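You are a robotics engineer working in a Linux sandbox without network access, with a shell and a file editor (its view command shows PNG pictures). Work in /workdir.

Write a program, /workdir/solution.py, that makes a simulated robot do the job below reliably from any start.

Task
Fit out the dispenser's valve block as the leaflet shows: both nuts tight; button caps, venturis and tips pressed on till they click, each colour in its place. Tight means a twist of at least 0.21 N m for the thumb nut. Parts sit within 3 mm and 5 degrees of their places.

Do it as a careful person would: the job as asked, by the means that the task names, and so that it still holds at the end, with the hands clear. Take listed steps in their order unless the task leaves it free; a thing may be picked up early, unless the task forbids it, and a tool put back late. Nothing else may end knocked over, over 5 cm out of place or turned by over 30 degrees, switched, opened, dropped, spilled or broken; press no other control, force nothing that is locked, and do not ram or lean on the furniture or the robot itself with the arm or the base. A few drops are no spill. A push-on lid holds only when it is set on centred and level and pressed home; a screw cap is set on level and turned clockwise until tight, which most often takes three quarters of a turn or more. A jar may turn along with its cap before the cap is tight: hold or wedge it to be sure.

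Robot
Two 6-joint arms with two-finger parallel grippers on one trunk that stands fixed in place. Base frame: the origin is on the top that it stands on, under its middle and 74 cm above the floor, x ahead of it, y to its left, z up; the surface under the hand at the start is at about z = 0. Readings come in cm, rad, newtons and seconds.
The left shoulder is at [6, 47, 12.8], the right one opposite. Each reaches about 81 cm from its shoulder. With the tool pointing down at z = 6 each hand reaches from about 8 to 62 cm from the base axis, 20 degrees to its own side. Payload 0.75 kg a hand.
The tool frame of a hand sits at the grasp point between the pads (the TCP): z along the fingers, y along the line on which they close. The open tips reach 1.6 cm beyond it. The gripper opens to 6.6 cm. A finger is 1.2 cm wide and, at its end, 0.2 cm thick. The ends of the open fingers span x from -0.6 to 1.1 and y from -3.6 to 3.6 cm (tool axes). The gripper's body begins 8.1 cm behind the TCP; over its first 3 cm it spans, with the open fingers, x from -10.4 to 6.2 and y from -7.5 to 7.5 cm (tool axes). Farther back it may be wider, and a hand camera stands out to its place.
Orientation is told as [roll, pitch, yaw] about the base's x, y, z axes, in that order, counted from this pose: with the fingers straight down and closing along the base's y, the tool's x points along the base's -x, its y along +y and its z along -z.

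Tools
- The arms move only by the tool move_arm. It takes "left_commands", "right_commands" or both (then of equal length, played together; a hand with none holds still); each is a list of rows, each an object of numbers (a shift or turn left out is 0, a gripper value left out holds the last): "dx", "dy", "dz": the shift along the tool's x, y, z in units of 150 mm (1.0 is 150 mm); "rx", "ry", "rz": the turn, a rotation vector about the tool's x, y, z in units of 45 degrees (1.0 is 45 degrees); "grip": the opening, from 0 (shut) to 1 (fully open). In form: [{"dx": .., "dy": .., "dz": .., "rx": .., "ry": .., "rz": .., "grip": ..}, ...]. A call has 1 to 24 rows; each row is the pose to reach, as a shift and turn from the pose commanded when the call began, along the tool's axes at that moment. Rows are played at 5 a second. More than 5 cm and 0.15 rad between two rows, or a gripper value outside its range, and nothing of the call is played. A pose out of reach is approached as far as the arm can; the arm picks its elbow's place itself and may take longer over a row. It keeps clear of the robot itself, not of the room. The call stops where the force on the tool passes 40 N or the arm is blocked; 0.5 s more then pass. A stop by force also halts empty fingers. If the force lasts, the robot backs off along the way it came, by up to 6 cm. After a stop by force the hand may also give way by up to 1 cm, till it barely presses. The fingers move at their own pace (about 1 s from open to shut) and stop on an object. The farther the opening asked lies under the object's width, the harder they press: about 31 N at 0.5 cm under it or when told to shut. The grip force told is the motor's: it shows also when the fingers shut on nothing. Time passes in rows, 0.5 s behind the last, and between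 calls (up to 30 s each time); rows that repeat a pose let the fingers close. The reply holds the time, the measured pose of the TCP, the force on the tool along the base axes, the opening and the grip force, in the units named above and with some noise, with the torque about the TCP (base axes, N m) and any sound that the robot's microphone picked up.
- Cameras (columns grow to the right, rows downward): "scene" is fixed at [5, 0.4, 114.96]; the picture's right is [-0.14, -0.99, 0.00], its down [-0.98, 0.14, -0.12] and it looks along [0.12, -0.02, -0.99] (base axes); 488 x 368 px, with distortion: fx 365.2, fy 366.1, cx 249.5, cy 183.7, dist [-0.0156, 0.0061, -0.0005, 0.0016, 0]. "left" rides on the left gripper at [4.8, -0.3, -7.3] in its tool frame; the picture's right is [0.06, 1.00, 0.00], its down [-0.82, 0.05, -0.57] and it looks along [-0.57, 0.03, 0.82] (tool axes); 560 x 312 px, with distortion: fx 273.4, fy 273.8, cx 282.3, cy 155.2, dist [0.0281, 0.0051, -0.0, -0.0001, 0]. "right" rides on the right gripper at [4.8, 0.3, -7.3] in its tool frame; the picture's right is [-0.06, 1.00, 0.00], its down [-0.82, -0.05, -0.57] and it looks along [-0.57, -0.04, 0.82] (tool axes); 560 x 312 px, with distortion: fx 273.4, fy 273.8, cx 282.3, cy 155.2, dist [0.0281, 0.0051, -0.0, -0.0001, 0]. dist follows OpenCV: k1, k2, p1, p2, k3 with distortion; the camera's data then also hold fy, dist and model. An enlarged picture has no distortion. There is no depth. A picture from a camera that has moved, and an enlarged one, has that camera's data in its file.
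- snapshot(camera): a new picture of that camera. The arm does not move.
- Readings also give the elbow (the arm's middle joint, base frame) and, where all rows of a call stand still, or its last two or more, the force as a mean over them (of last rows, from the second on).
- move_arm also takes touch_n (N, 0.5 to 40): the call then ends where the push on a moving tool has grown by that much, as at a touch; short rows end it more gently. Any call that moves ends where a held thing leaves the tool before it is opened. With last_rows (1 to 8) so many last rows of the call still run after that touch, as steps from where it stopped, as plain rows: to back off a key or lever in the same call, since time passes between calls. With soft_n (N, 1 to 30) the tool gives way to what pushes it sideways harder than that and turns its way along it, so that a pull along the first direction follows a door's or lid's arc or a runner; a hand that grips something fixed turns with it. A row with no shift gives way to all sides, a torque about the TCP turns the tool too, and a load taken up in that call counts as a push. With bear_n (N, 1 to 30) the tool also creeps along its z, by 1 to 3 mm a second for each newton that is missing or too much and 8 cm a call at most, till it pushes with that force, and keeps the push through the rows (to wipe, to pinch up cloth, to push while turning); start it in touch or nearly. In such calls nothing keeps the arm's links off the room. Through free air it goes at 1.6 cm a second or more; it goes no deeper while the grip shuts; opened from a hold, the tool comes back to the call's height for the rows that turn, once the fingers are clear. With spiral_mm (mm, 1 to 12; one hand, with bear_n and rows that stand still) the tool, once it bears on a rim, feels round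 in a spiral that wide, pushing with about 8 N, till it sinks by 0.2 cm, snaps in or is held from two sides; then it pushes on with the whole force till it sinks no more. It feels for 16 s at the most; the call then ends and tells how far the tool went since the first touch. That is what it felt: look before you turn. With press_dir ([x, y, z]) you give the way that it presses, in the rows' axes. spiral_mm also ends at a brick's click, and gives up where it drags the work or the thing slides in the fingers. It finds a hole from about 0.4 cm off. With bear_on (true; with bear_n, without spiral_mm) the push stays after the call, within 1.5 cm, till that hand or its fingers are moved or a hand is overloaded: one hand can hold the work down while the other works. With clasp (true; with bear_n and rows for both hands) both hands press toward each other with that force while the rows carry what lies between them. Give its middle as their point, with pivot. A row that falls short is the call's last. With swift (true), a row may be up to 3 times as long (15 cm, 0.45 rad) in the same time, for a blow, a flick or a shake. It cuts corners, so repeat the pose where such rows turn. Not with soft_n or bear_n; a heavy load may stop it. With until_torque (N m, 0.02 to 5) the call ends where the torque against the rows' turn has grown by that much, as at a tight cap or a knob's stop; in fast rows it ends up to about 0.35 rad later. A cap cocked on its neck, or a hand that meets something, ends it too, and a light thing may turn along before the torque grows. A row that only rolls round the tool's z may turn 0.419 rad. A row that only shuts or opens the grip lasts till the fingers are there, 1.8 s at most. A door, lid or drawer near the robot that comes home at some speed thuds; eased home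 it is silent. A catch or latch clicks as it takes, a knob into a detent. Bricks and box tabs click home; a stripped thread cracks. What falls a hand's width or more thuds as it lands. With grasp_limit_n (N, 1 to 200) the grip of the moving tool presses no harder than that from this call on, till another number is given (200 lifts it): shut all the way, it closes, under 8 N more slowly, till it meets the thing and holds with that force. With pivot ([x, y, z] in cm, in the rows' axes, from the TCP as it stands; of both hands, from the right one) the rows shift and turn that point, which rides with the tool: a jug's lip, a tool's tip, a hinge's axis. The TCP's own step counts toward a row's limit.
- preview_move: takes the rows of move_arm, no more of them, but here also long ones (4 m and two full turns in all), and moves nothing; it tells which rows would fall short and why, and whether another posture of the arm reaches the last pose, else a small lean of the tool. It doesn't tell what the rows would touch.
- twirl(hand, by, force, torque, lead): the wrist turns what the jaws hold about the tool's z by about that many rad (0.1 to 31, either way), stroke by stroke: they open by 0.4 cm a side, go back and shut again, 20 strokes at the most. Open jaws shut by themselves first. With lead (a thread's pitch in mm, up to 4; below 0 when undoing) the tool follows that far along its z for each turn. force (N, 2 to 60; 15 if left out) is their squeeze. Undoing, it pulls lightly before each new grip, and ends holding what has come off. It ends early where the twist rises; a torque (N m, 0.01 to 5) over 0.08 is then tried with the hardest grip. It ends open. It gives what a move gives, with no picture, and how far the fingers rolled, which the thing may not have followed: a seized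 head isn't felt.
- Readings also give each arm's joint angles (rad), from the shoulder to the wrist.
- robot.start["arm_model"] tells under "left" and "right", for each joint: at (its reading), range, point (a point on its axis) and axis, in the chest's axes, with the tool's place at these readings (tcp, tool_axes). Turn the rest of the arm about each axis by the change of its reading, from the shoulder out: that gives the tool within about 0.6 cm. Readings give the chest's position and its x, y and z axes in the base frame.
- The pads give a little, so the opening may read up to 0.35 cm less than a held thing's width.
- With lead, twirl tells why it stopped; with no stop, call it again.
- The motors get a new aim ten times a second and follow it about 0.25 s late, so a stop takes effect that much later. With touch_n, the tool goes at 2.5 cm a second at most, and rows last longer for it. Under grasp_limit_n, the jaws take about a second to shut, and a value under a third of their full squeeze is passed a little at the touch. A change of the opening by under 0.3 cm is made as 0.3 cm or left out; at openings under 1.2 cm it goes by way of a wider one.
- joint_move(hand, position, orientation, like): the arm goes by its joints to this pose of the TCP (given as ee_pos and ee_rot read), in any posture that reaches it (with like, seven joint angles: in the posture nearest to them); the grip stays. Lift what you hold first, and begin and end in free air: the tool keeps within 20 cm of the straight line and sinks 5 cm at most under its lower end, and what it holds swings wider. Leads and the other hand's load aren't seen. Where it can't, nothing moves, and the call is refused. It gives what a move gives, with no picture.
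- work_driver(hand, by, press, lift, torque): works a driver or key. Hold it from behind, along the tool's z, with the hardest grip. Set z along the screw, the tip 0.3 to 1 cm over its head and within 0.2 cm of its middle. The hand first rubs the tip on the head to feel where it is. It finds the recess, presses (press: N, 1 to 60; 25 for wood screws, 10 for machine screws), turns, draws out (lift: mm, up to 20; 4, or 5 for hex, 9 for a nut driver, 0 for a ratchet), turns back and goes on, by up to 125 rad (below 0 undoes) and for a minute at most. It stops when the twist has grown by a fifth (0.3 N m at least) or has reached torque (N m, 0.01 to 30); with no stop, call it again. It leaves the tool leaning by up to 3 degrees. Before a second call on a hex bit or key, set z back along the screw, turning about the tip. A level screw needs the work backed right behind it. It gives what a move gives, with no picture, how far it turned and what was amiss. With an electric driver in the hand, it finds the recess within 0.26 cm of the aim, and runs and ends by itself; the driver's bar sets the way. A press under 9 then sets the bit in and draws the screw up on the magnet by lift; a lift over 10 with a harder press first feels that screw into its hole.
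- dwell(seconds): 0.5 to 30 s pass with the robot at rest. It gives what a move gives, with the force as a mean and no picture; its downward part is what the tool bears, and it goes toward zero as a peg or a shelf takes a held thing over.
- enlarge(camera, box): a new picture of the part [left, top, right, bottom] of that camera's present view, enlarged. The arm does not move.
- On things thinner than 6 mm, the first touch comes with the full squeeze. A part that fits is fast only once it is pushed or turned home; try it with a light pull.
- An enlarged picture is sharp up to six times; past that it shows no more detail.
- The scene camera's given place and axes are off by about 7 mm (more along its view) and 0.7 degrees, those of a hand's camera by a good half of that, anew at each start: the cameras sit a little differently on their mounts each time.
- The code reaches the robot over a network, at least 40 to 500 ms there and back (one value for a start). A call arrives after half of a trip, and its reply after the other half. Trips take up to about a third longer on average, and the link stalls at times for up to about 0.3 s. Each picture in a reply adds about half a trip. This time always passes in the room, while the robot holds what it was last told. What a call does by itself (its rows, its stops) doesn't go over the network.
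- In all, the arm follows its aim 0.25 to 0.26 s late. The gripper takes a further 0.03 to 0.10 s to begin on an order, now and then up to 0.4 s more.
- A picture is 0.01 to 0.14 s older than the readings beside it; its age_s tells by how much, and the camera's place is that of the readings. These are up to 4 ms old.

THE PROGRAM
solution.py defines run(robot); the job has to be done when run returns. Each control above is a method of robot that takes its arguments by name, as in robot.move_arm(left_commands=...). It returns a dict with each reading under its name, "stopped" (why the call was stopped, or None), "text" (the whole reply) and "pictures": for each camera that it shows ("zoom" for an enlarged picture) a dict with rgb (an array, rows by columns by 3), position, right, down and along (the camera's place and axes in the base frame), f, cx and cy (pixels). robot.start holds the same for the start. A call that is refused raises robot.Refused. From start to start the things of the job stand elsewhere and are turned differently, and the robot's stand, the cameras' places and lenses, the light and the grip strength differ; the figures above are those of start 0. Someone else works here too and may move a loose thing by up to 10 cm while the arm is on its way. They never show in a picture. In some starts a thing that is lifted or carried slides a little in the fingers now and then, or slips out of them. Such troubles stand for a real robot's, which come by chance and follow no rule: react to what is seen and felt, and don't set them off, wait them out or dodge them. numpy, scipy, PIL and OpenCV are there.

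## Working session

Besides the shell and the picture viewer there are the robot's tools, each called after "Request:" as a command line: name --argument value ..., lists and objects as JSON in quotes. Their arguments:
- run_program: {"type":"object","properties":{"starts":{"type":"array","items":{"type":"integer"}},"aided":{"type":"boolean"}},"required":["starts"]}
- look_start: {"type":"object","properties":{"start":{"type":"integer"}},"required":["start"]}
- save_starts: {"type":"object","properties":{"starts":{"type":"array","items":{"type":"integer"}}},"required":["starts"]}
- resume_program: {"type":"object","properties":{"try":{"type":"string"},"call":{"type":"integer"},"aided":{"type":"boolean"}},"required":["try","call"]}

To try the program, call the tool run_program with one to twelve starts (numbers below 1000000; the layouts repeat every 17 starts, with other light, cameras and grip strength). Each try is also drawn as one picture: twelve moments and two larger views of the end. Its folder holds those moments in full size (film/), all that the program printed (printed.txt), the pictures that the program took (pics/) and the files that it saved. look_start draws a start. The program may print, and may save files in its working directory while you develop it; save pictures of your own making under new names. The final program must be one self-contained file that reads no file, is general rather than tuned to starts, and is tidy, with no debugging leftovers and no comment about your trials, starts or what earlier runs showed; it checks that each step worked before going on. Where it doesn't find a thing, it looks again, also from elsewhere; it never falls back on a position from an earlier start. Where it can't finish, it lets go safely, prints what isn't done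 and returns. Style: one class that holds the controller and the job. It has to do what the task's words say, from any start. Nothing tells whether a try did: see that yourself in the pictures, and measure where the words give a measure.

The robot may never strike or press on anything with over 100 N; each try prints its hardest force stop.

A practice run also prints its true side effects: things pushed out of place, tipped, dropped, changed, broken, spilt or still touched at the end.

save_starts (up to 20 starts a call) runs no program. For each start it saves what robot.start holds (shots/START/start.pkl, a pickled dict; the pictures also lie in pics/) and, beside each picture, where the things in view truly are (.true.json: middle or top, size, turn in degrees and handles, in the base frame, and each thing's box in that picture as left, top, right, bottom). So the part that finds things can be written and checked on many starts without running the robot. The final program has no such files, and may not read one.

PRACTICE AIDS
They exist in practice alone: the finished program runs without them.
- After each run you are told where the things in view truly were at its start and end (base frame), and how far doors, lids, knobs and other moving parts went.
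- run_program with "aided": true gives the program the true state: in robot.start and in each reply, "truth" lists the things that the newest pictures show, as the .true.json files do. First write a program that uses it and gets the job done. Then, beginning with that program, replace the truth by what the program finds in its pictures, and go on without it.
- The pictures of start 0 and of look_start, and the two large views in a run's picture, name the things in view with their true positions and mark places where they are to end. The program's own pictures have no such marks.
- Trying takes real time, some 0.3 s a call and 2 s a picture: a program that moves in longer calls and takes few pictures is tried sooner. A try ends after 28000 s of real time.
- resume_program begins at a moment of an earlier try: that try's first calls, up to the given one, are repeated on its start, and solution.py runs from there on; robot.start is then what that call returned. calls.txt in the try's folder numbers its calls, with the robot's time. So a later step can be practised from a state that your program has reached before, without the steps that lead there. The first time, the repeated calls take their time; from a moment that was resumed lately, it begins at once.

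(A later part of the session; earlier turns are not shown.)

```bash
cd /workdir; ls; ls dev dev/parts runs | head -80; wc -l dev/parts/*.py; cat dev/parts/00_head.py dev/parts/10_geom.py
```

```text
dev
pics
runs
shots
solution.py
start0
tmp
dev:
__pycache__
base.py
brief.py
build.py
dbg.py
ed.py
parts
sol.py
sol_v1.py
sol_v2.py
tools.py
vis0.py
wrap.py

dev/parts:
00_head.py
10_geom.py
20_motion.py
30_see.py
40_find.py
45_close.py
50_plan.py
60_hands.py
70_job.py
90_tail.py

runs:
002_start1
003_start4
004_start4
005_start4
006_start4
007_start4
007_start5
008_start4
009_start7
010_start7
011_start0
011_start8
012_start0
012_start8
013_start0
013_start2
014_start0
014_start11
014_start15
014_start2
014_start3
014_start6
014_start7
014_start8
015_start15
016_start15
017_start0
018_start0
019_start0
020_start0
021_start0
022_start0
023_start0
024_start0
025_start0
026_start15
026_start7
026_start8
027_start15
027_start8
028_start15
029_start15
030_start15
031_start15
032_start1
033_start2
033_start3
033_start4
033_start5
033_start6
034_start10
034_start11
    91 dev/parts/00_head.py
   384 dev/parts/10_geom.py
   294 dev/parts/20_motion.py
   268 dev/parts/30_see.py
   204 dev/parts/40_find.py
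   185 dev/parts/45_close.py
   126 dev/parts/50_plan.py
   189 dev/parts/60_hands.py
    94 dev/parts/70_job.py
     3 dev/parts/90_tail.py
  1838 total
"""Fits out the dispenser's valve block: strainers, plate, nuts, caps, venturis, tips.

Lengths are in cm, angles in rad, poses are 4 x 4 matrices in the base frame.  A round
part's frame has its origin in the middle of the end that goes down and z along its axis.
"""
import itertools
from types import SimpleNamespace

import cv2
import numpy as np
from scipy.optimize import least_squares
from scipy.spatial.transform import Rotation

# The arms.
SIDE = {'left': 1.0, 'right': -1.0}
OTHER = {'left': 'right', 'right': 'left'}
SHOULDER = {hand: np.array([6.0, 47.0 * side, 12.8]) for hand, side in SIDE.items()}
UPPER_ARM, ELBOW_SET, FOREARM, HAND = np.hypot(6, 30), np.arctan2(6, 30), 30.0, 19.97
JOINT_LOW = np.array([-1.08, -0.9, 0.42, -2.9, 0.4, -2.95])
JOINT_HIGH = np.array([1.29, 1.17, 2.75, 2.9, 2.12, 2.95])
FINGERS_DOWN = np.diag([-1.0, 1.0, -1.0])
OPEN = 6.6
PAD_X = 0.33
SAG = np.array([0, 2.6, 2.06, 12, 7.5, 0]) * 1e-3
GIVE = np.array([4, 3.0, 3.0, 12, 7.5, 15]) * 1e-3
FRICTION = np.array([2.5, 0, 5, 2, 2.5, 3.5]) * 1e-3
LOAD_FRICTION = np.array([0, 1.9, 0, 0, 0, 0]) * 1e-3
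PICTURE = (560, 312)

# The valve block: origin on its top under the middle of the stems, x to the rear.
COLUMNS = (9.9, 3.3, -3.3, -9.9)
BLOCK_HEIGHT = 4.0
BLOCK_BODY = ((-8.57, -16.42, -BLOCK_HEIGHT), (4.89, 16.42, 0.0))
SOCKETS = {'tip': (-6.93, 0.78, 0.42, 1.11), 'venturi': (-3.63, 1.225, 0.83, 1.6),
           'strainer': (2.685, 1.28, 0.93, 1.58)}
STEM = [(0.835, 0), (0.835, 1.63), (0.56, 1.63), (0.56, 3.92), (0.4, 3.92), (0.4, 4.55), (0.28, 4.75)]
STUDS = ((1.3, 14.62), (1.3, -14.62))
STUD = [(0.9, 0), (0.9, 2.88), (0.32, 2.88), (0.32, 5.08)]
BLOCK_LUGS = (((-3.2, -19, -BLOCK_HEIGHT), (-0.5, 19, -2.4)), ((1.1, 0, -3.0), (3.1, 18.6, -0.8)))
# The plate (origin in the middle of its underside), the rests under it, and the boards.
PLATE_BODY = ((-2.7, -16.2, 0), (2.7, 16.2, 0.8))
PLATE_HOLES = [(-1.3, y, 0.7) for y in COLUMNS] + [(0, y, 0.405) for _, y in STUDS]
REST_HEIGHT = 1.4
RESTS = [((-4.1, y - 0.7, -REST_HEIGHT), (4.1, y + 0.7, 0)) for y in (-6.45, 6.45)]
BOARD_BODY = ((-7.5, -10, 0), (7.5, 10, 1.8))
# The leaflet (origin in the middle of its lower edge), the leaning box that holds its easel,
# and a wider one that the arm keeps out of.
LEAFLET_WIDTH, LEAFLET_LEAN = 21, 0.53
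EASEL, EASEL_BERTH = ((-0.2, -21.4, 0), (16.5, 21.4, 34)), ((-1.5, -22.8, 8), (16.5, 22.8, 36))
# How far the bench runs behind the block and to its sides.
BENCH = (42, 61.5)

# The round parts: outline (radius, z), further circles (radius, z), and the colours they show.
PROFILES = {
    'strainer': [(0.76, 0), (0.9, 0.18), (0.9, 1.5), (1.15, 1.5), (1.15, 2.7)],
    'nut': [(1.0, 0), (1.0, 0.3), (1.35, 0.3), (1.35, 1.5)],
    'cap': [(1.3, 0), (1.3, 1.52), (1.15, 1.75)],
    'venturi': [(0.645, 0), (0.79, 0.15), (0.79, 1.5), (1.135, 1.5), (1.135, 3.5), (0.735, 4.2), (0.585, 4.2),
                (0.585, 4.8), (0.705, 4.8), (0.537, 5.6)],
    'tip': [(0.28, 0), (0.4, 0.14), (0.4, 1.0), (0.75, 1.0), (0.75, 2.6), (0.44, 3.0)]}
CIRCLES = {'strainer': [(0.635, 2.7)], 'cap': [(0.41, 0)],
           'venturi': [(0.8, z) for z in (0.43, 0.61, 0.88, 1.06)] + [(0.372, 5.6)], 'tip': []}
# Where a part is held: the z on its axis, and the tool's z at which that point lies.
HOLDS = {'strainer': (2.15, 1.15), 'nut': (0.8, 1.05), 'cap': (0.88, 1.0), 'venturi': (2.5, 0.95),
         'tip': (1.8, 1.25), 'plate': (0.25, 0.9)}
# How far above its seat a part first meets it.
ENTRY = {'strainer': 1.5, 'plate': 2.2, 'nut': 1.4, 'cap': 0.85, 'venturi': 1.5, 'tip': 1.0}
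# How much wider than a part the fingers open (freely, in a tight place), how far from it they pause,
# and the cost of putting it down on its way.
SLACKS, HOVER, DETOUR = (1.3, 0.7), 2.5, 1.5
# Ways to take a part: the extra cost, the fingers' slack, whether they reach less deep, how far askew.
TAKES = ((0, SLACKS[0], False, 0), (0.5, SLACKS[1], False, 0), (1.5, SLACKS[0], True, 0), (2, SLACKS[1], True, 0),
         (3.5, SLACKS[0] + 0.3, False, 0.45), (3.5, SLACKS[0] + 0.3, False, -0.45))
# Circles of another colour, and how likely each kind is to stand, to lie and to stand on its head.
MARKS = {'nut': [(0.5, 0), (0.5, 1.5)], 'venturi': [(0.82, 0.55), (0.82, 0.95)]}
STANCES = {'strainer': (1, 0.85, 0.85), 'nut': (1, 0.85, 0.98), 'cap': (1, 0.94, 0.98),
           'venturi': (0.85, 1, 0), 'tip': (0, 1, 0.8)}
# The leaflet's steps in their order, and what goes where, from left to right.
COLOURS = {'strainer': ['pale'] * 4, 'plate': ['slate'], 'nut': ['black'] * 2,
           'cap': ['blue', 'green', 'red', 'yellow'], 'venturi': ['black'] * 4,
           'tip': ['orange', 'purple', 'teal', 'pink']}
SNAPPING = ('cap', 'venturi', 'tip')
# The nuts: how far above its seat the thread takes, its pitch, the angle from lobe to lobe,
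# and the twists (N m) at which a nut counts as snug and to which it is then tightened.
THREAD, PITCH, LOBE, SNUG, TIGHT = 0.75, 0.127, np.pi / 4, 0.12, 0.36
# Hue (degrees), its spread, and the range of saturation, once the block looks grey.
HUES = {'blue': (221, 16, 0.48, 1), 'green': (135, 24, 0.33, 1), 'red': (5, 11, 0.55, 1),
        'yellow': (46, 11, 0.68, 1), 'orange': (24, 10, 0.7, 1), 'purple': (276, 28, 0.33, 1),
        'teal': (178, 15, 0.42, 1), 'pink': (336, 20, 0.2, 0.65)}


def pose(place=(0, 0, 0), turn=(0, 0, 0)):
    """Poses from places and rotation vectors (either may be a stack)."""
    place, turn = np.broadcast_arrays(np.asarray(place, float), np.asarray(turn, float))
    out = np.zeros(place.shape[:-1] + (4, 4))
    turns = Rotation.from_rotvec(np.array(turn).reshape(-1, 3)).as_matrix()
    out[..., :3, :3] = turns.reshape(place.shape + (3,))
    out[..., :3, 3] = place
    out[..., 3, 3] = 1
    return out


def spin(axis, angle):
    """Poses that turn about the x (0), y (1) or z (2) axis."""
    angle = np.asarray(angle, float)
    out = np.zeros(angle.shape + (4, 4)) + np.eye(4)
    i, j = (axis + 1) % 3, (axis + 2) % 3
    out[..., i, i] = out[..., j, j] = np.cos(angle)
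    out[..., j, i] = np.sin(angle)
    out[..., i, j] = -np.sin(angle)
    return out


def inverse(frame):
    return np.linalg.inv(frame)


def twist(frame):
    """A pose as six numbers: its place and its rotation vector."""
    turn = Rotation.from_matrix(frame[..., :3, :3]).as_rotvec()
    return np.concatenate([frame[..., :3, 3], turn], -1)


def apply(frame, points):
    return np.asarray(points) @ np.swapaxes(frame[..., :3, :3], -1, -2) + frame[..., None, :3, 3]


def lifted(frame, height):
    return pose((0, 0, height)) @ frame


def between(start, end, count):
    """Poses along the straight way from one pose to another."""
    steps = np.linspace(0, twist(inverse(start) @ end), count)
    return start @ pose(steps[:, :3], steps[:, 3:])


def norm(vectors):
    return np.linalg.norm(vectors, axis=-1)


def links(hand, joints):
    """The frames of the six joints and of the tool."""
    q, mirror = np.moveaxis(np.asarray(joints), -1, 0), -SIDE[hand]
    steps = (pose(SHOULDER[hand]) @ spin(2, mirror * q[0]), spin(1, q[1] + ELBOW_SET),
             pose((0, 0, UPPER_ARM)) @ spin(1, q[2] - ELBOW_SET),
             pose((0, 0, FOREARM)) @ spin(2, mirror * q[3]), spin(1, q[4]),
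             spin(2, mirror * q[5]), pose((0, 0, HAND)))
    return list(itertools.accumulate(steps, np.matmul))


def forward(hand, joints):
    return links(hand, joints)[-1]


def backward(hand, tool):
    """Joint angles for tool poses, elbow up and wrist bent down; a far pose stretches the arm."""
    mirror = -SIDE[hand]
    wrist = tool[..., :3, 3] - HAND * tool[..., :3, 2] - SHOULDER[hand]
    waist = np.arctan2(wrist[..., 1], wrist[..., 0])
    cosine = (norm(wrist) ** 2 - UPPER_ARM ** 2 - FOREARM ** 2) / (2 * UPPER_ARM * FOREARM)
    bend = np.arccos(np.clip(cosine, -1, 1))
    lean = (np.arctan2(norm(wrist[..., :2]), wrist[..., 2])
            - np.arctan2(FOREARM * np.sin(bend), UPPER_ARM + FOREARM * np.cos(bend)))
    rest = spin(1, -lean - bend) @ spin(2, -waist) @ tool
    return np.stack([mirror * waist, lean - ELBOW_SET, bend + ELBOW_SET,
                     mirror * np.arctan2(rest[..., 1, 2], rest[..., 0, 2]),
                     np.arccos(np.clip(rest[..., 2, 2], -1, 1)),
                     mirror * np.arctan2(rest[..., 2, 1], -rest[..., 2, 0])], -1)


def torques(hand, joints, point, force, reach=6):
    """Joint torques (N m) of a force (N) at a point that the first `reach` joints carry."""
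    frames, out = links(hand, joints), np.zeros(np.shape(joints))
    for k in range(reach):
        axis = frames[k][..., :3, 1] if k in (1, 2, 4) else -SIDE[hand] * frames[k][..., :3, 2]
        out[..., k] = (axis * np.cross(point - frames[k][..., :3, 3], force)).sum(-1) / 100
    return out


def weight(hand, joints):
    """Joint torques of the arm's own weight."""
    frames = links(hand, joints)
    masses = ((1, (0, 0, 15), 7.8), (2, (0, 0, 15), 6.9), (5, (-1, 0, 9), 8.8))
    return sum(torques(hand, joints, (frames[k] @ pose(at))[..., :3, 3], (0, 0, -load), k + 1)
               for k, at, load in masses)


def solid(frame, half, rounding=0.0):
    """An obstacle: a box about a frame, its upright edges rounded (fully: a cylinder)."""
    return SimpleNamespace(frame=frame, half=np.array(half, float), rounding=rounding,
                           extent=np.abs(frame[:3, :3]) @ half)


def crate(frame, corners):
    low, high = np.array(corners, float)
    return solid(frame @ pose((low + high) / 2), (high - low) / 2)


def drums(frame, profile):
    """Cylinders that enclose a turned profile."""
    walls = []
    for (r0, z0), (r1, z1) in zip(profile, profile[1:]):
        if walls and z1 > z0 and abs(walls[-1][0] - max(r0, r1)) < 0.17:
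            walls[-1] = max(walls[-1][0], r0, r1), walls[-1][1], z1
        elif z1 > z0:
            walls.append((max(r0, r1), z0, z1))
    return [solid(frame @ pose((0, 0, (z0 + z1) / 2)), (r, r, (z1 - z0) / 2), r) for r, z0, z1 in walls]


def gaps(points, solids, most=3.0):
    """The distance from each point to the nearest of the solids, up to `most`."""
    flat = np.ascontiguousarray(np.reshape(points, (-1, 3)).T)
    out, low, high = np.full(flat.shape[1], most), flat.min(1, initial=np.inf), flat.max(1, initial=-np.inf)
    for body in solids:
        centre, extent = body.frame[:3, 3], body.extent + most
        if (centre + extent < low).any() or (centre - extent > high).any():
            continue
        near = np.flatnonzero(flat[2] < centre[2] + extent[2])
        for k in (1, 0):
            near = near[np.abs(flat[k, near] - centre[k]) < extent[k]]
        x, y, top = np.abs(body.frame[:3, :3].T @ (flat[:, near] - centre[:, None])) - body.half[:, None]
        x, y = x + body.rounding, y + body.rounding
        side = np.hypot(np.maximum(x, 0), np.maximum(y, 0)) + np.minimum(np.maximum(x, y), 0) - body.rounding
        gap = np.hypot(np.maximum(side, 0), np.maximum(top, 0)) + np.minimum(np.maximum(side, top), 0)
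        out[near] = np.minimum(out[near], gap)
    return out.reshape(np.shape(points)[:-1])


def finger(width, side, depths):
    """Points round a finger's cross sections at these tool z."""
    stations, points = (-4.8, -4.0, 1.63), []
    for z in depths:
        back, front, inner, outer = (np.interp(z, stations, row) for row in (
            (-2.6, -1.7, -0.14), (2.6, 2.0, 0.83), (0.4, 0.38, 0.0), (2.6, 2.35, 0.15)))
        across = np.linspace(back, front, 3 + int((front - back) / 1.6))
        points += [(x, side * (width / 2 + y), z) for x in across for y in (inner, outer)]
        points += [(x, side * (width / 2 + (inner + outer) / 2), z) for x in (back, front) if outer > 1]
    return np.array(points)


def hand_points(width):
    """Points on the hand in the tool frame, and the extra room that each of them needs."""
    depths = np.linspace(1.63, -4.8, 10)
    body = [(x, y, -6.2) for x in (-2.2, 0, 2.2) for y in np.linspace(-7.5, 7.5, 11)]
    rim = ((3.8, -6.4), (5.3, -6.7), (6.2, -7.7), (6.2, -10), (-4, -8.1), (-5.2, -8.1), (-6.4, -8.1),
           (-7.7, -8.3), (-9, -9.6), (-10.4, -11), (-9, -14), (4, -14), (-4, -19), (4, -19), (0, -24))
    body += [(x, y, z) for x, z in rim for y in (-2.3, 0, 2.3)]
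    points = np.vstack([finger(width, 1, depths), finger(width, -1, depths), body])
    return points, np.interp(points[:, 2], (-7, -2, 1.63), (0.5, 0.1, 0))


def shape(lathes=(), boxes=(), rings=(), lines=(), cores=()):
    """Something to be seen: turned profiles (x, y, [(radius, z), ...]), boxes (low, high), further
    circles (x, y, radius, z), further lines (start, end), and walls that hide but don't show."""
    rings, shoulders, walls, lines = list(rings), [], [], list(lines)
    for x, y, profile in lathes:
        run = np.diff([(0, profile[0][1]), *profile, (0, profile[-1][1])], axis=0)
        slopes = np.arctan2(run[:, 1], run[:, 0])
        for step, before, after in zip(profile, slopes, slopes[1:]):
            rings += [(x, y, *step)] * bool(abs(after - before) > 0.83)
            shoulders += [(x, y, *step, before, after)] * bool(0 < after - before <= 0.83)
        walls += [(x, y, *a, *b) for a, b in zip(profile, profile[1:]) if b[1] > a[1]]
    for low, high in boxes:
        corners = list(itertools.product(*zip(low, high)))
        lines += [(a, b) for a, b in itertools.combinations(corners, 2)
                  if np.count_nonzero(np.subtract(a, b)) == 1]
    return SimpleNamespace(rings=rings + shoulders, sides=walls, walls=np.reshape([*walls, *cores], (-1, 6)),
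                           lines=np.array(lines, float), boxes=np.array(boxes, float))


def circle(radius, z, count=16):
    angle = np.arange(count) * 2 * np.pi / count
    return np.c_[radius * np.cos(angle), radius * np.sin(angle), np.full(count, z)]


def nut_shape():
    """The thumb nut: a knob with eight lobes on a round collar, and a brass bush through both."""
    _, (collar, step), _, (_, top) = PROFILES['nut']
    radii = 1.305 - 0.115 * np.cos(np.arange(48) * np.pi / 3)
    rims = [circle(radii, z, 48) for z in (step, top)]
    form = shape(rings=[(0, 0, collar, 0)] + [(0, 0, r, z) for r in (0.43, 0.59) for z in (0, top)] * 2,
                 lines=[line for rim in rims for line in zip(rim, np.roll(rim, 1, 0))],
                 cores=[(0, 0, collar, 0, collar, step), (0, 0, radii.min(), step, radii.min(), top)])
    form.sides = shape([(0, 0, PROFILES['nut'])]).sides
    return form


def outline(form, eye, step):
    """Points and directions of the edges and outlines of a shape, as seen from the eye."""
    lines = list(form.lines)
    for x, y, r0, z0, r1, z1 in form.sides:
        view = eye - (x, y, z0)
        cosine = (r0 + (r1 - r0) / (z1 - z0) * view[2]) / max(norm(view[:2]), 1e-6)
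        for sign in (1, -1) if abs(cosine) < 0.97 else ():
            angle = np.arctan2(view[1], view[0]) + sign * np.arccos(cosine)
            lines.append(np.array([(x + r * np.cos(angle), y + r * np.sin(angle), z)
                                   for r, z in ((r0, z0), (r1, z1))]))
    points, ways = [], []
    for a, b in lines:
        count = int(np.clip(norm(b - a) / step, 1, 50))
        points.append(a + (np.arange(count)[:, None] + 0.5) / count * (b - a))
        ways.append(np.tile((b - a) / norm(b - a), (count, 1)))
    for x, y, r, z, *slopes in form.rings:
        angle = np.linspace(0, 2 * np.pi, max(int(2 * np.pi * r / step), 8), endpoint=False)
        if slopes:  # a rounded shoulder shows only where one of its sides is turned away
            outward = (eye[0] - x) * np.cos(angle) + (eye[1] - y) * np.sin(angle) - r
            angle = angle[np.prod([outward * np.sin(a) - (eye[2] - z) * np.cos(a) for a in slopes], 0) < 0]
        points.append(np.stack([x + r * np.cos(angle), y + r * np.sin(angle), z + 0 * angle], 1))
        ways.append(np.stack([-np.sin(angle), np.cos(angle), 0 * angle], 1))
    return np.vstack(points), np.vstack(ways)


def hidden(form, points, eye, slack=0.03):
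    """Which points the shape hides from the eye (all in the shape's frame)."""
    ray = eye - points
    ray[np.abs(ray) < 1e-9] = 1e-9
    x, y, r0, z0, r1, z1 = form.walls.T[:, :, None]
    ends = (z0 + slack / 3 - points[:, 2]) / ray[:, 2], (z1 - slack / 3 - points[:, 2]) / ray[:, 2]
    near, far = np.maximum(np.minimum(*ends), 0), np.minimum(np.maximum(*ends), 1)
    slope = (r1 - r0) / (z1 - z0)
    radius, growth = r0 - slack + slope * (points[:, 2] - z0), slope * ray[:, 2]
    dx, dy = points[:, 0] - x, points[:, 1] - y
    a = ray[:, 0] ** 2 + ray[:, 1] ** 2 - growth ** 2
    b = dx * ray[:, 0] + dy * ray[:, 1] - radius * growth
    c = dx ** 2 + dy ** 2 - radius ** 2
    nearest = np.clip(-b / np.where(np.abs(a) < 1e-9, 1e-9, a), near, far)
    depth = np.minimum.reduce([(a * t + 2 * b) * t + c for t in (near, far, nearest)])
    out = ((near < far) & (depth < 0)).any(0)
    for low, high in form.boxes:
        ends = (low + slack - points) / ray, (high - slack - points) / ray
        out |= np.maximum(np.minimum(*ends).max(1), 0) < np.minimum(np.maximum(*ends).min(1), 1)
    return out


def project(shot, points):
    """Pixels of points of the base frame."""
    local = apply(inverse(shot.camera), points)
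    return local[:, :2] / np.maximum(local[:, 2:], 0.5) * shot.f + shot.centre


def cell_of(pixels):
    """Columns and rows of the picture for these pixels."""
    return np.clip(np.round(pixels), 0, np.subtract(PICTURE, 1)).astype(int).T


def on_level(shot, pixels, height):
    """Where the rays through these pixels meet a level plane."""
    flat = (np.asarray(pixels, float) - shot.centre) / shot.f
    rays = np.concatenate([flat, np.ones_like(flat[..., :1])], -1) @ shot.camera[:3, :3].T
    eye = shot.camera[:3, 3]
    return eye + rays * (height - eye[2]) / np.minimum(rays[..., 2:], -0.05)


def hulls(shot, form, frame):
    """The outlines in the picture of each wall of a turned shape."""
    angle = np.linspace(0, 2 * np.pi, 20, endpoint=False)
    x, y, r0, z0, r1, z1 = form.walls.T[:, :, None]
    rims = np.concatenate([np.stack([x + r * np.cos(angle), y + r * np.sin(angle), z + 0 * angle], -1)
                           for r, z in ((r0, z0), (r1, z1))], 1)
    return project(shot, apply(frame, rims.reshape(-1, 3))).reshape(len(rims), -1, 2)


def fill(mask, groups, value=1):
    """Paint the convex hull of each group of pixels."""
    for pixels in groups:
        if len(pixels) > 2:
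            corners = cv2.convexHull(np.clip(pixels * 16, -1e6, 1e6).round().astype(np.int32))
            cv2.fillConvexPoly(mask, corners, value, shift=4)
    return mask


def disc(radius):
    return cv2.getStructuringElement(cv2.MORPH_ELLIPSE, (2 * max(int(radius), 1) + 1,) * 2)


def middle(kind, frame):
    return frame[..., :3, 3] + frame[..., :3, 2] * LENGTH[kind] / 2


def resting(kind, place, tilt, heading=0.0):
    """A part that stands (tilt 0), lies (a right angle) or stands on its head at a place on a surface."""
    height = RADIUS[kind] if abs(np.cos(tilt)) < 0.5 else LENGTH[kind] / 2
    return lifted(pose(place), height) @ spin(2, heading) @ spin(1, tilt) @ pose((0, 0, -LENGTH[kind] / 2))


def flipped(kind, frame, eye):
    """A part the other way round, resting where its bulk looks the same from the eye."""
    if kind == 'plate':
        return frame @ spin(2, np.pi)
    other = frame @ pose((0, 0, 2 * HOLDS[kind][0]), (np.pi, 0, 0))
    ray = middle(kind, other) - eye
    return pose(ray * (middle(kind, frame) - middle(kind, other))[2] / ray[2]) @ other


def turned(kind, frame, angle):
    """A part turned about the upright through its middle."""
    about = pose(middle(kind, frame))
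    return about @ spin(2, angle) @ inverse(about) @ frame


def likelihood(kind, frame):
    """How likely a part is to rest in this stance."""
    return STANCES[kind][1 - round(frame[2, 2])] if kind in STANCES else 1


def surface(body):
    """Points all over an obstacle."""
    angle = np.arange(12) * np.pi / 6 + np.pi / 12
    way = np.c_[np.cos(angle), np.sin(angle)]
    rim = np.sign(way) * (body.half[:2] - body.rounding) + way * body.rounding
    rim = np.linspace(rim, np.roll(rim, 1, 0), 12).reshape(-1, 2)
    return apply(body.frame, np.vstack([np.c_[rim, np.full(len(rim), z)]
                                        for z in np.linspace(-1, 1, 9) * body.half[2]]))


PARK = {hand: pose((27, 46 * side, 22), (0, np.pi, 0)) for hand, side in SIDE.items()}
BLOCK_POSTS = ([(x, y, [(r, 0), (r, top)]) for x, r, _, top in SOCKETS.values() for y in COLUMNS]
               + [(0, y, STEM) for y in COLUMNS] + [(x, y, STUD) for x, y in STUDS])
BLOCK = shape(BLOCK_POSTS, [BLOCK_BODY],
              [(x, y, bore, top) for x, _, bore, top in SOCKETS.values() for y in COLUMNS])
PLATE = shape(boxes=[PLATE_BODY], rings=[(*hole, PLATE_BODY[1][2]) for hole in PLATE_HOLES])
BOARD = shape(boxes=[BOARD_BODY])
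LEAFLET = shape(lines=[((0, -LEAFLET_WIDTH, 0), (0, LEAFLET_WIDTH, 0))]
                + [((0, y, 0), (8 * np.tan(LEAFLET_LEAN), y, 8)) for y in (-LEAFLET_WIDTH, LEAFLET_WIDTH)])
ROBOT = [solid(pose(), (5.5, 5.5, 60), 5.5)] + [
    solid(pose((*place[:2], 0)), (r, r, top), r) for place in SHOULDER.values() for r, top in ((11.7, 1.2), (7, 12))]
FORMS = {kind: shape([(0, 0, PROFILES[kind])], rings=[(0, 0, *ring) for ring in rings])
         for kind, rings in CIRCLES.items()} | {'plate': PLATE, 'nut': nut_shape()}
FACES = FORMS | {'strainer': shape([(0, 0, PROFILES['strainer'][3:])]), 'nut': shape([(0, 0, PROFILES['nut'])])}
RADIUS = {kind: max(r for r, _ in profile) for kind, profile in PROFILES.items()} | {'plate': PLATE_BODY[1][0]}
LENGTH = {kind: profile[-1][1] for kind, profile in PROFILES.items()} | {'plate': PLATE_BODY[1][2]}


def grips(kind):
    """Tool poses in a part's frame, and the part's width between the fingers for each."""
    height, depth = HOLDS[kind]
    angles = np.radians(np.arange(-180, 180, 7.5))
    pads = pose((-PAD_X * (0.6 if kind == 'nut' else 1), 0, -depth))
    across = pose(np.outer(height + 0.15 * np.cos(angles), (0, 0, 1))) @ spin(1, np.pi + angles) @ pads
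    if kind == 'plate':
        holds = np.concatenate([spin(2, turn) @ across for turn in (np.pi / 2, -np.pi / 2)])
        return holds, np.full(len(holds), 2 * RADIUS[kind])
    along = pose((0, 0, LENGTH[kind] / 2)) @ spin(0, np.array([1, -1]) * np.pi / 2) @ pads
    return np.concatenate([across, along]), np.r_[np.full(len(across), 2 * RADIUS[kind]), [LENGTH[kind]] * 2]


def new_part(kind, colour, frame=None, merit=0.0):
    """A part as far as it is known.  Its state is loose, held, seated or gone."""
    return SimpleNamespace(kind=kind, colour=colour, frame=frame, merit=merit, state='loose', examined=False,
                           doubts=0, setbacks=0)


def centre_of(part):
    return middle(part.kind, part.frame)


def lies(frame):
    return abs(frame[2, 2]) < 0.7


def bodies(parts):
    """These parts as obstacles."""
    return [body for part in parts for body in (
        [crate(part.frame, PLATE_BODY)] if part.kind == 'plate' else drums(part.frame, PROFILES[part.kind]))]


def skin(kind):
    """Points on a part, in its own frame."""
    if kind == 'plate':
        (x0, y0, z0), (x1, y1, _) = PLATE_BODY
        return np.array([(x, y, z0) for x in np.linspace(x0, x1, 4) for y in np.linspace(y0, y1, 25)])
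    return np.vstack([circle(r, z, 8) for r, z in PROFILES[kind]])
```

```bash
cd /workdir; cat dev/parts/20_motion.py
```

```text
class Fitter:
    """The controller and the job."""

    def __init__(self, robot):
        self.robot = robot
        self.reply = robot.start
        self.offset = {hand: np.zeros(6) for hand in SIDE}
        self.given = {hand: self.given_mount(hand) for hand in SIDE}
        self.mount = dict(self.given)
        self.lens = {hand: {'f': picture['f'], 'centre': (picture['cx'], picture['cy'])}
                     for hand, picture in robot.start['pictures'].items()}
        self.bias = {hand: np.zeros(6) for hand in SIDE}
        self.held = {hand: None for hand in SIDE}
        self.tried = {hand: [] for hand in SIDE}
        self.aim, self.adrift = {}, set()
        for hand in SIDE:
            self.lose_aim(hand)
        self.sightings, self.greys = [], {hand: [] for hand in SIDE}
        self.block = self.rests = self.leaflet = None
        self.boards, self.parts, self.done, self.clicked = [], [], set(), False

    # ---------------------------------------------------------------- readings

    def call(self, name, **arguments):
        """Use a control, keep its readings and listen for a part that clicks home or pops off again.
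        A refusal counts as a stop."""
        try:
            reply = getattr(self.robot, name)(**arguments)
        except self.robot.Refused as refusal:
            reply = {'stopped': f'refused: {refusal}', 'text': ''}
        self.reply = {**self.reply, **reply}
        snap, pop = (reply.get('text', '').rfind(sound) for sound in ('snap', 'pop'))
        self.clicked = self.clicked if snap == pop else snap > pop
        return self.reply

    def read_pose(self, hand):
        frame = pose(self.reply[hand + '_ee_pos'])
        turn = Rotation.from_euler('xyz', self.reply[hand + '_ee_rot'])
        frame[:3, :3] = turn.as_matrix() @ FINGERS_DOWN
        return frame

    def given_mount(self, hand):
        picture = self.reply['pictures'][hand]
        axes = np.transpose([picture[axis] for axis in ('right', 'down', 'along')])
        camera = pose(picture['position'], Rotation.from_matrix(axes).as_rotvec())
        return inverse(self.read_pose(hand)) @ camera

    def joints(self, hand):
        """The true joint angles."""
        return backward(hand, self.read_pose(hand)) + self.offset[hand]

    def tool(self, hand):
        """The true pose of the tool."""
        return forward(hand, self.joints(hand))

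    def width(self, hand):
        return self.reply[hand + '_width']

    # ---------------------------------------------------------------- room to move

    def those(self, state, kind=None):
        return [part for part in self.parts if part.state == state and kind in (None, part.kind)]

    def scenery(self):
        """What stands on the bench, other than the boards and the loose parts."""
        out = list(ROBOT)
        if self.block is not None:
            out += [crate(self.block, corners) for corners in (BLOCK_BODY, *BLOCK_LUGS)]
            for x, y, profile in BLOCK_POSTS:
                out += drums(self.block @ pose((x, y, 0)), profile)
        if self.leaflet is not None:
            out += [crate(self.leaflet @ spin(1, LEAFLET_LEAN), EASEL)]
        if self.rests is not None:
            out += [crate(self.rests, corners) for corners in RESTS]
        return out + bodies(self.those('seated'))

    def obstacles(self, without=None):
        """Everything that a hand may not touch; until the bench is known, a wide berth."""
        out = self.scenery() + [crate(frame, BOARD_BODY) for frame in self.boards]
        out += bodies(part for part in self.those('loose') if part is not without)
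        if self.leaflet is not None:
            out += [crate(self.leaflet @ spin(1, LEAFLET_LEAN), EASEL_BERTH)]
        if self.block is not None:
            wall = BENCH[0] if self.leaflet is not None else 26
            out += [crate(self.block, ((wall, -90, -5), (wall + 30, 90, 90)))]
        if not self.parts:
            out += [crate(pose(), ((-10, -70, 0), (70, 70, 6)))]
        return out

    @staticmethod
    def room(tools, width, solids, load=np.zeros((0, 3)), most=3.0):
        """For each tool pose, the least gap between the hand with its load and anything else."""
        points, extra = hand_points(width)
        points, extra = apply(tools, np.vstack([points, load])), np.r_[extra, np.zeros(len(load))]
        return np.minimum((np.minimum(gaps(points, solids, most + 0.5), points[..., 2]) - extra).min(-1), most)

    @staticmethod
    def own_room(hand, tools, width):
        """About how far the hand is from where the arm would refuse it for its own base."""
        points = apply(tools, [(0, width / 2, -1.7), (0, -width / 2, -1.7), (0, 0, -11.2), (-5.6, 0, -17.4)])
        away = np.hypot(norm(points[..., :2] - SHOULDER[hand][:2]), np.maximum(points[..., 2] - 3.5, 0))
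        return (away - (13.8, 13.8, 18.2, 19.5)).min(-1)

    def strain(self, hand, tools, width=OPEN, berth=2.3):
        """How awkward each tool pose is for the arm: infinite where it can't be taken with this berth
        to its base.  Poses that were tried in vain count as awkward."""
        joints, near = backward(hand, tools), self.own_room(hand, tools, width)
        spare = np.minimum(joints - JOINT_LOW, JOINT_HIGH - joints)
        cost = 4 * (np.maximum(0.25 - spare, 0) ** 2).sum(-1) + 0.4 * np.maximum(3 - near, 0) ** 2
        for tried in self.tried[hand]:
            cost += 2 * np.exp(-(norm((tools - tried)[..., :3, 3]) / 3) ** 2
                               - ((tools - tried)[..., :3, :3] ** 2).sum((-1, -2)) / 0.3)
        return np.where((spare.min(-1) > 0) & (near > berth), cost, np.inf)

    # ---------------------------------------------------------------- moving

    def lose_aim(self, hand):
        """The arm's commanded pose is no longer known: guess it from where the arm hangs."""
        self.aim[hand] = forward(hand, self.at_rest(hand, self.joints(hand)))
        self.adrift.add(hand)

    def regain_aim(self, hand):
        """Lift the hand clear and give the arm its aim in full, for the rows that follow."""
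        start, tool = self.joints(hand), self.tool(hand)
        clear = np.clip(self.raised(hand, start, tool[2, 3] + 1.5), JOINT_LOW, JOINT_HIGH)
        self.follow(hand, self.timed(hand, [start, clear], 0.6), False)
        aim = self.aim[hand]
        turn = Rotation.from_matrix(aim[:3, :3] @ FINGERS_DOWN).as_euler('xyz')
        if not self.call('joint_move', hand=hand, position=aim[:3, 3].tolist(), orientation=turn.tolist(),
                         like=np.insert(backward(hand, aim), 2, 0).tolist())['stopped']:
            self.adrift.discard(hand)

    def play(self, hand, commands, openings=()):
        """Send joint commands as rows, with openings of the fingers by row; False if the arm was
        stopped or fell short."""
        aims, grips, openings = [self.aim[hand]], {}, dict(openings)
        for index, aim in enumerate(forward(hand, commands)):
            if index in openings:
                grips[len(aims)] = {'grip': min(openings[index] / OPEN, 1.0)}
            step = twist(inverse(aims[-1]) @ aim)
            aims += list(between(aims[-1], aim, int(max(norm(step[:3]) / 4.7, norm(step[3:]) / 0.14)) + 2)[1:])
        for first in range(1, len(aims), 24):
            batch = np.array(aims[first:first + 24])
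            steps = twist(inverse(self.aim[hand]) @ batch) / ([15] * 3 + [np.pi / 4] * 3)
            rows = [dict(zip(('dx', 'dy', 'dz', 'rx', 'ry', 'rz'), step), **grips.get(index, {}))
                    for index, step in enumerate(steps.tolist(), first)]
            self.call('move_arm', **{hand + '_commands': rows})
            self.aim[hand] = batch[-1]
            if self.reply['stopped'] or 'short by' in self.reply['text']:
                self.lose_aim(hand)
                return False
        return True

    def grip(self, hand, opening):
        self.call('move_arm', **{hand + '_commands': [{'grip': min(opening / OPEN, 1.0)}]})

    def roll(self, hand, angle, count, sink=0.0, **options):
        """Turn the tool about its z in so many rows; True if the turn was ended by the torque asked for."""
        rows = [{'rz': share * angle * 4 / np.pi, 'dz': share * sink / 15}
                for share in np.linspace(0, 1, count + 1)[1:].tolist()]
        stopped = self.call('move_arm', **{hand + '_commands': rows}, **options)['stopped']
        pivot = pose(options.get('pivot', (0, 0, 0)))
        self.aim[hand] = self.aim[hand] @ pivot @ pose((0, 0, sink), (0, 0, angle)) @ inverse(pivot)
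        if stopped or 'short by' in self.reply['text']:
            self.lose_aim(hand)
        return 'torque grew' in (stopped or '')

    def at_rest(self, hand, joints):
        """The commands under which the joints hang at these true angles."""
        return joints - self.offset[hand] - SAG * weight(hand, joints) + self.bias[hand]

    def follow(self, hand, path, exact=True, openings=()):
        """Run through true joint angles, one set a row, leading the joints by their sag and
        friction; at the end the lead for the friction is taken back, so that they don't creep."""
        path = np.array(path)
        load, rest = weight(hand, path), self.at_rest(hand, path)
        way = np.diff(path, axis=0, prepend=[self.joints(hand)])
        for k in range(1, len(way)):
            way[k] = np.where(np.abs(way[k]) < 5e-4, way[k] + way[k - 1], way[k])
        lead = rest + np.clip(way / 2.5e-3, -1, 1) * (FRICTION + LOAD_FRICTION * np.abs(load))
        return self.play(hand, np.vstack([lead] + [lead[-1]] * 2 * exact + [rest[-1]]), openings)

    def timed(self, hand, corners, pace=1.0):
        """Rows along straight lines between joint angles, easing in and out."""
        fine = np.vstack([np.linspace(a, b, 25)[:-1] for a, b in zip(corners, corners[1:])]
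                         + [corners[-1]])
        tools = forward(hand, fine)
        steps = twist(inverse(tools[:-1]) @ tools[1:])
        need = np.maximum(norm(steps[:, :3]) / 3.4, norm(steps[:, 3:]) / 0.115) / pace
        done = np.r_[0, np.cumsum(need + 1e-9)]
        count = int(np.ceil(done[-1] + 1))
        speed = np.minimum(np.minimum(np.arange(count), np.arange(count)[::-1]) + 0.5, 1)
        marks = np.cumsum(speed) / speed.sum() * done[-1]
        return np.stack([np.interp(marks, done, column) for column in fine.T], 1)

    def glide(self, hand, tool, pace=0.3, exact=True):
        """Go straight to a tool pose near by."""
        return self.follow(hand, self.timed(hand, backward(hand, between(self.tool(hand), tool, 5)), pace), exact)

    def miss(self, hand, tool, points):
        """How far these points of the tool are from where a tool pose has them; height counts less."""
        return norm((apply(self.tool(hand), points) - apply(tool, points)) * (1, 1, 0.25)).max()

    def nudge(self, hand, tool, points, within):
        """Correct the arm till these points of the tool are where a tool pose has them."""
        goal = backward(hand, tool)
        for _ in range(6):
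            if self.miss(hand, tool, points) < within:
                break
            change = 0.25 * np.clip(goal - self.joints(hand), -0.004, 0.004)
            self.bias[hand] = np.clip(self.bias[hand] + change, -0.007, 0.007)
            if not self.follow(hand, [goal]):
                break

    def raised(self, hand, joints, height):
        """The same tool pose, lifted till its lowest point is that high, as far as the arm can."""
        tool = forward(hand, joints)
        lowest = apply(tool, np.vstack([self.carried(hand), hand_points(OPEN)[0]]))[:, 2].min()
        tool = lifted(tool, max(height - lowest, 0))
        for _ in range(30):
            out = backward(hand, tool)
            if out[2] > min(joints[2], 0.6) - 1e-6:
                break
            inward = (SHOULDER[hand] - tool[:3, 3] + HAND * tool[:3, 2]) * (1, 1, 0)
            tool = pose(0.3 * inward / norm(inward)) @ tool
        return np.clip(out, np.minimum(JOINT_LOW, joints), np.maximum(JOINT_HIGH, joints))

    def carried(self, hand):
        """Points on what the hand holds, in the tool frame."""
        part = self.held[hand]
        return np.zeros((0, 3)) if part is None else apply(part.in_hand, skin(part.kind))

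    def route(self, hand, goal, opening):
        """The lowest of a few ways up, across and down that keeps clear of everything, if need be
        with the arm drawn in on the way; None if all of them would touch something."""
        start, solids, load = self.joints(hand), self.obstacles(), self.carried(hand)
        widths, best = (self.width(hand), max(self.width(hand), opening), opening), (-np.inf, None)
        drawn_in = backward(hand, PARK[hand])[1:5]
        for tucks, height in itertools.product(((), (0,), (1,), (0, 1)), (0, 5, 8, 11, 13, 16, 20, 25)):
            ends = [self.raised(hand, joints, height) for joints in (start, goal)]
            across = [ends[0], *(np.r_[ends[k][0], drawn_in, ends[k][5]] for k in tucks), ends[1]]
            legs = [forward(hand, path) for path in (np.linspace(start, ends[0], 8), np.vstack(np.linspace(
                across[:-1], across[1:], 50)), np.linspace(ends[1], goal, 8))]
            up, over, down = (np.minimum(self.room(leg, width, solids, load), self.own_room(hand, leg, width) + 0.5)
                              for leg, width in zip(legs, widths))
            close = not tucks and norm(ends[0] - ends[1]) < 0.15
            wanted = np.clip(min(up[0], down[-1]) - 0.1, 0.3, 2.0) if close else 2.0
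            spare = min(over.min() - wanted, up.min() - min(up[0], 2.0) + 0.3, down.min() - min(down[-1], 2.0) + 0.3)
            if spare - 0.1 * len(tucks) > best[0] and over.min() > 0.3 and down.min() > min(down[-1] - 0.1, 0):
                best = spare - 0.1 * len(tucks), [start, *across, goal]
                if spare >= 0:
                    break
        return best[1]

    def travel(self, hand, tool, exact=False, opening=None):
        """Go to a tool pose through free air, setting the fingers on the way; False if it isn't reached."""
        if hand in self.adrift:
            self.regain_aim(hand)
        corners = self.route(hand, backward(hand, tool), opening or self.width(hand))
        if corners:
            path, openings = self.timed(hand, corners), {}
            if opening and abs(opening - self.width(hand)) > 0.1:
                up, over = (norm(path - corners[k]).argmin() for k in (1, -2))
                wait = max(int(abs(opening - self.width(hand)) + 1) - (over - up), 0)
                path, openings = np.insert(path, [over] * wait, path[over], 0), {up: opening}
            if self.follow(hand, path, exact, openings) and norm((self.tool(hand) - tool)[:3, 3]) < 2:
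                return True
        self.tried[hand].append(tool)
        return False

    def vantage(self, hand, point, distance, slant=0.0, bearing=None, lengthwise=None, past=()):
        """A tool pose from which the camera sees the point between the fingertips, looking down at about
        that slant; if asked, along a bearing, with a direction upright in the picture, or past obstacles."""
        lean, heading, roll = (grid.ravel() for grid in np.meshgrid(
            np.radians(np.arange(0, 51, 10)), np.radians(np.arange(0, 360, 30)),
            np.radians(np.arange(0, 360, 15))))
        tools = spin(2, heading) @ spin(1, np.pi + lean) @ spin(2, roll)
        rays = (tools @ self.mount[hand])[:, :3, :3] @ (0, -0.1, 0.995)
        tools[:, :3, 3] = point - distance * rays - (tools @ self.mount[hand])[:, :3, 3]
        cost = (self.strain(hand, tools) + 6 * (np.arccos(-rays[:, 2].clip(-1, 1)) - slant) ** 2
                + 0.1 * norm(backward(hand, tools) - self.joints(hand)))
        if bearing is not None:
            cost += 3 * norm(rays[:, :2] - np.sin(slant) * np.array([np.cos(bearing), np.sin(bearing)]))
        if lengthwise is not None:
            cost += 8 * (tools[:, :3, 1] @ lengthwise) ** 2
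        cost += 3 * (1.6 - gaps(point - np.multiply.outer((2.5, 4, 6, 9), rays), past, 1.6).min(0)) ** 2
        order, solids = np.argsort(cost)[:np.isfinite(cost).sum()], self.obstacles()
        for first in range(0, len(order), 100):
            batch = tools[order[first:first + 100]]
            clear = self.room(batch, OPEN, solids, self.carried(hand)) > 2.2
            if clear.any():
                return SimpleNamespace(tool=batch[clear][0], cost=cost[order[first + clear.argmax()]])
        return None
```

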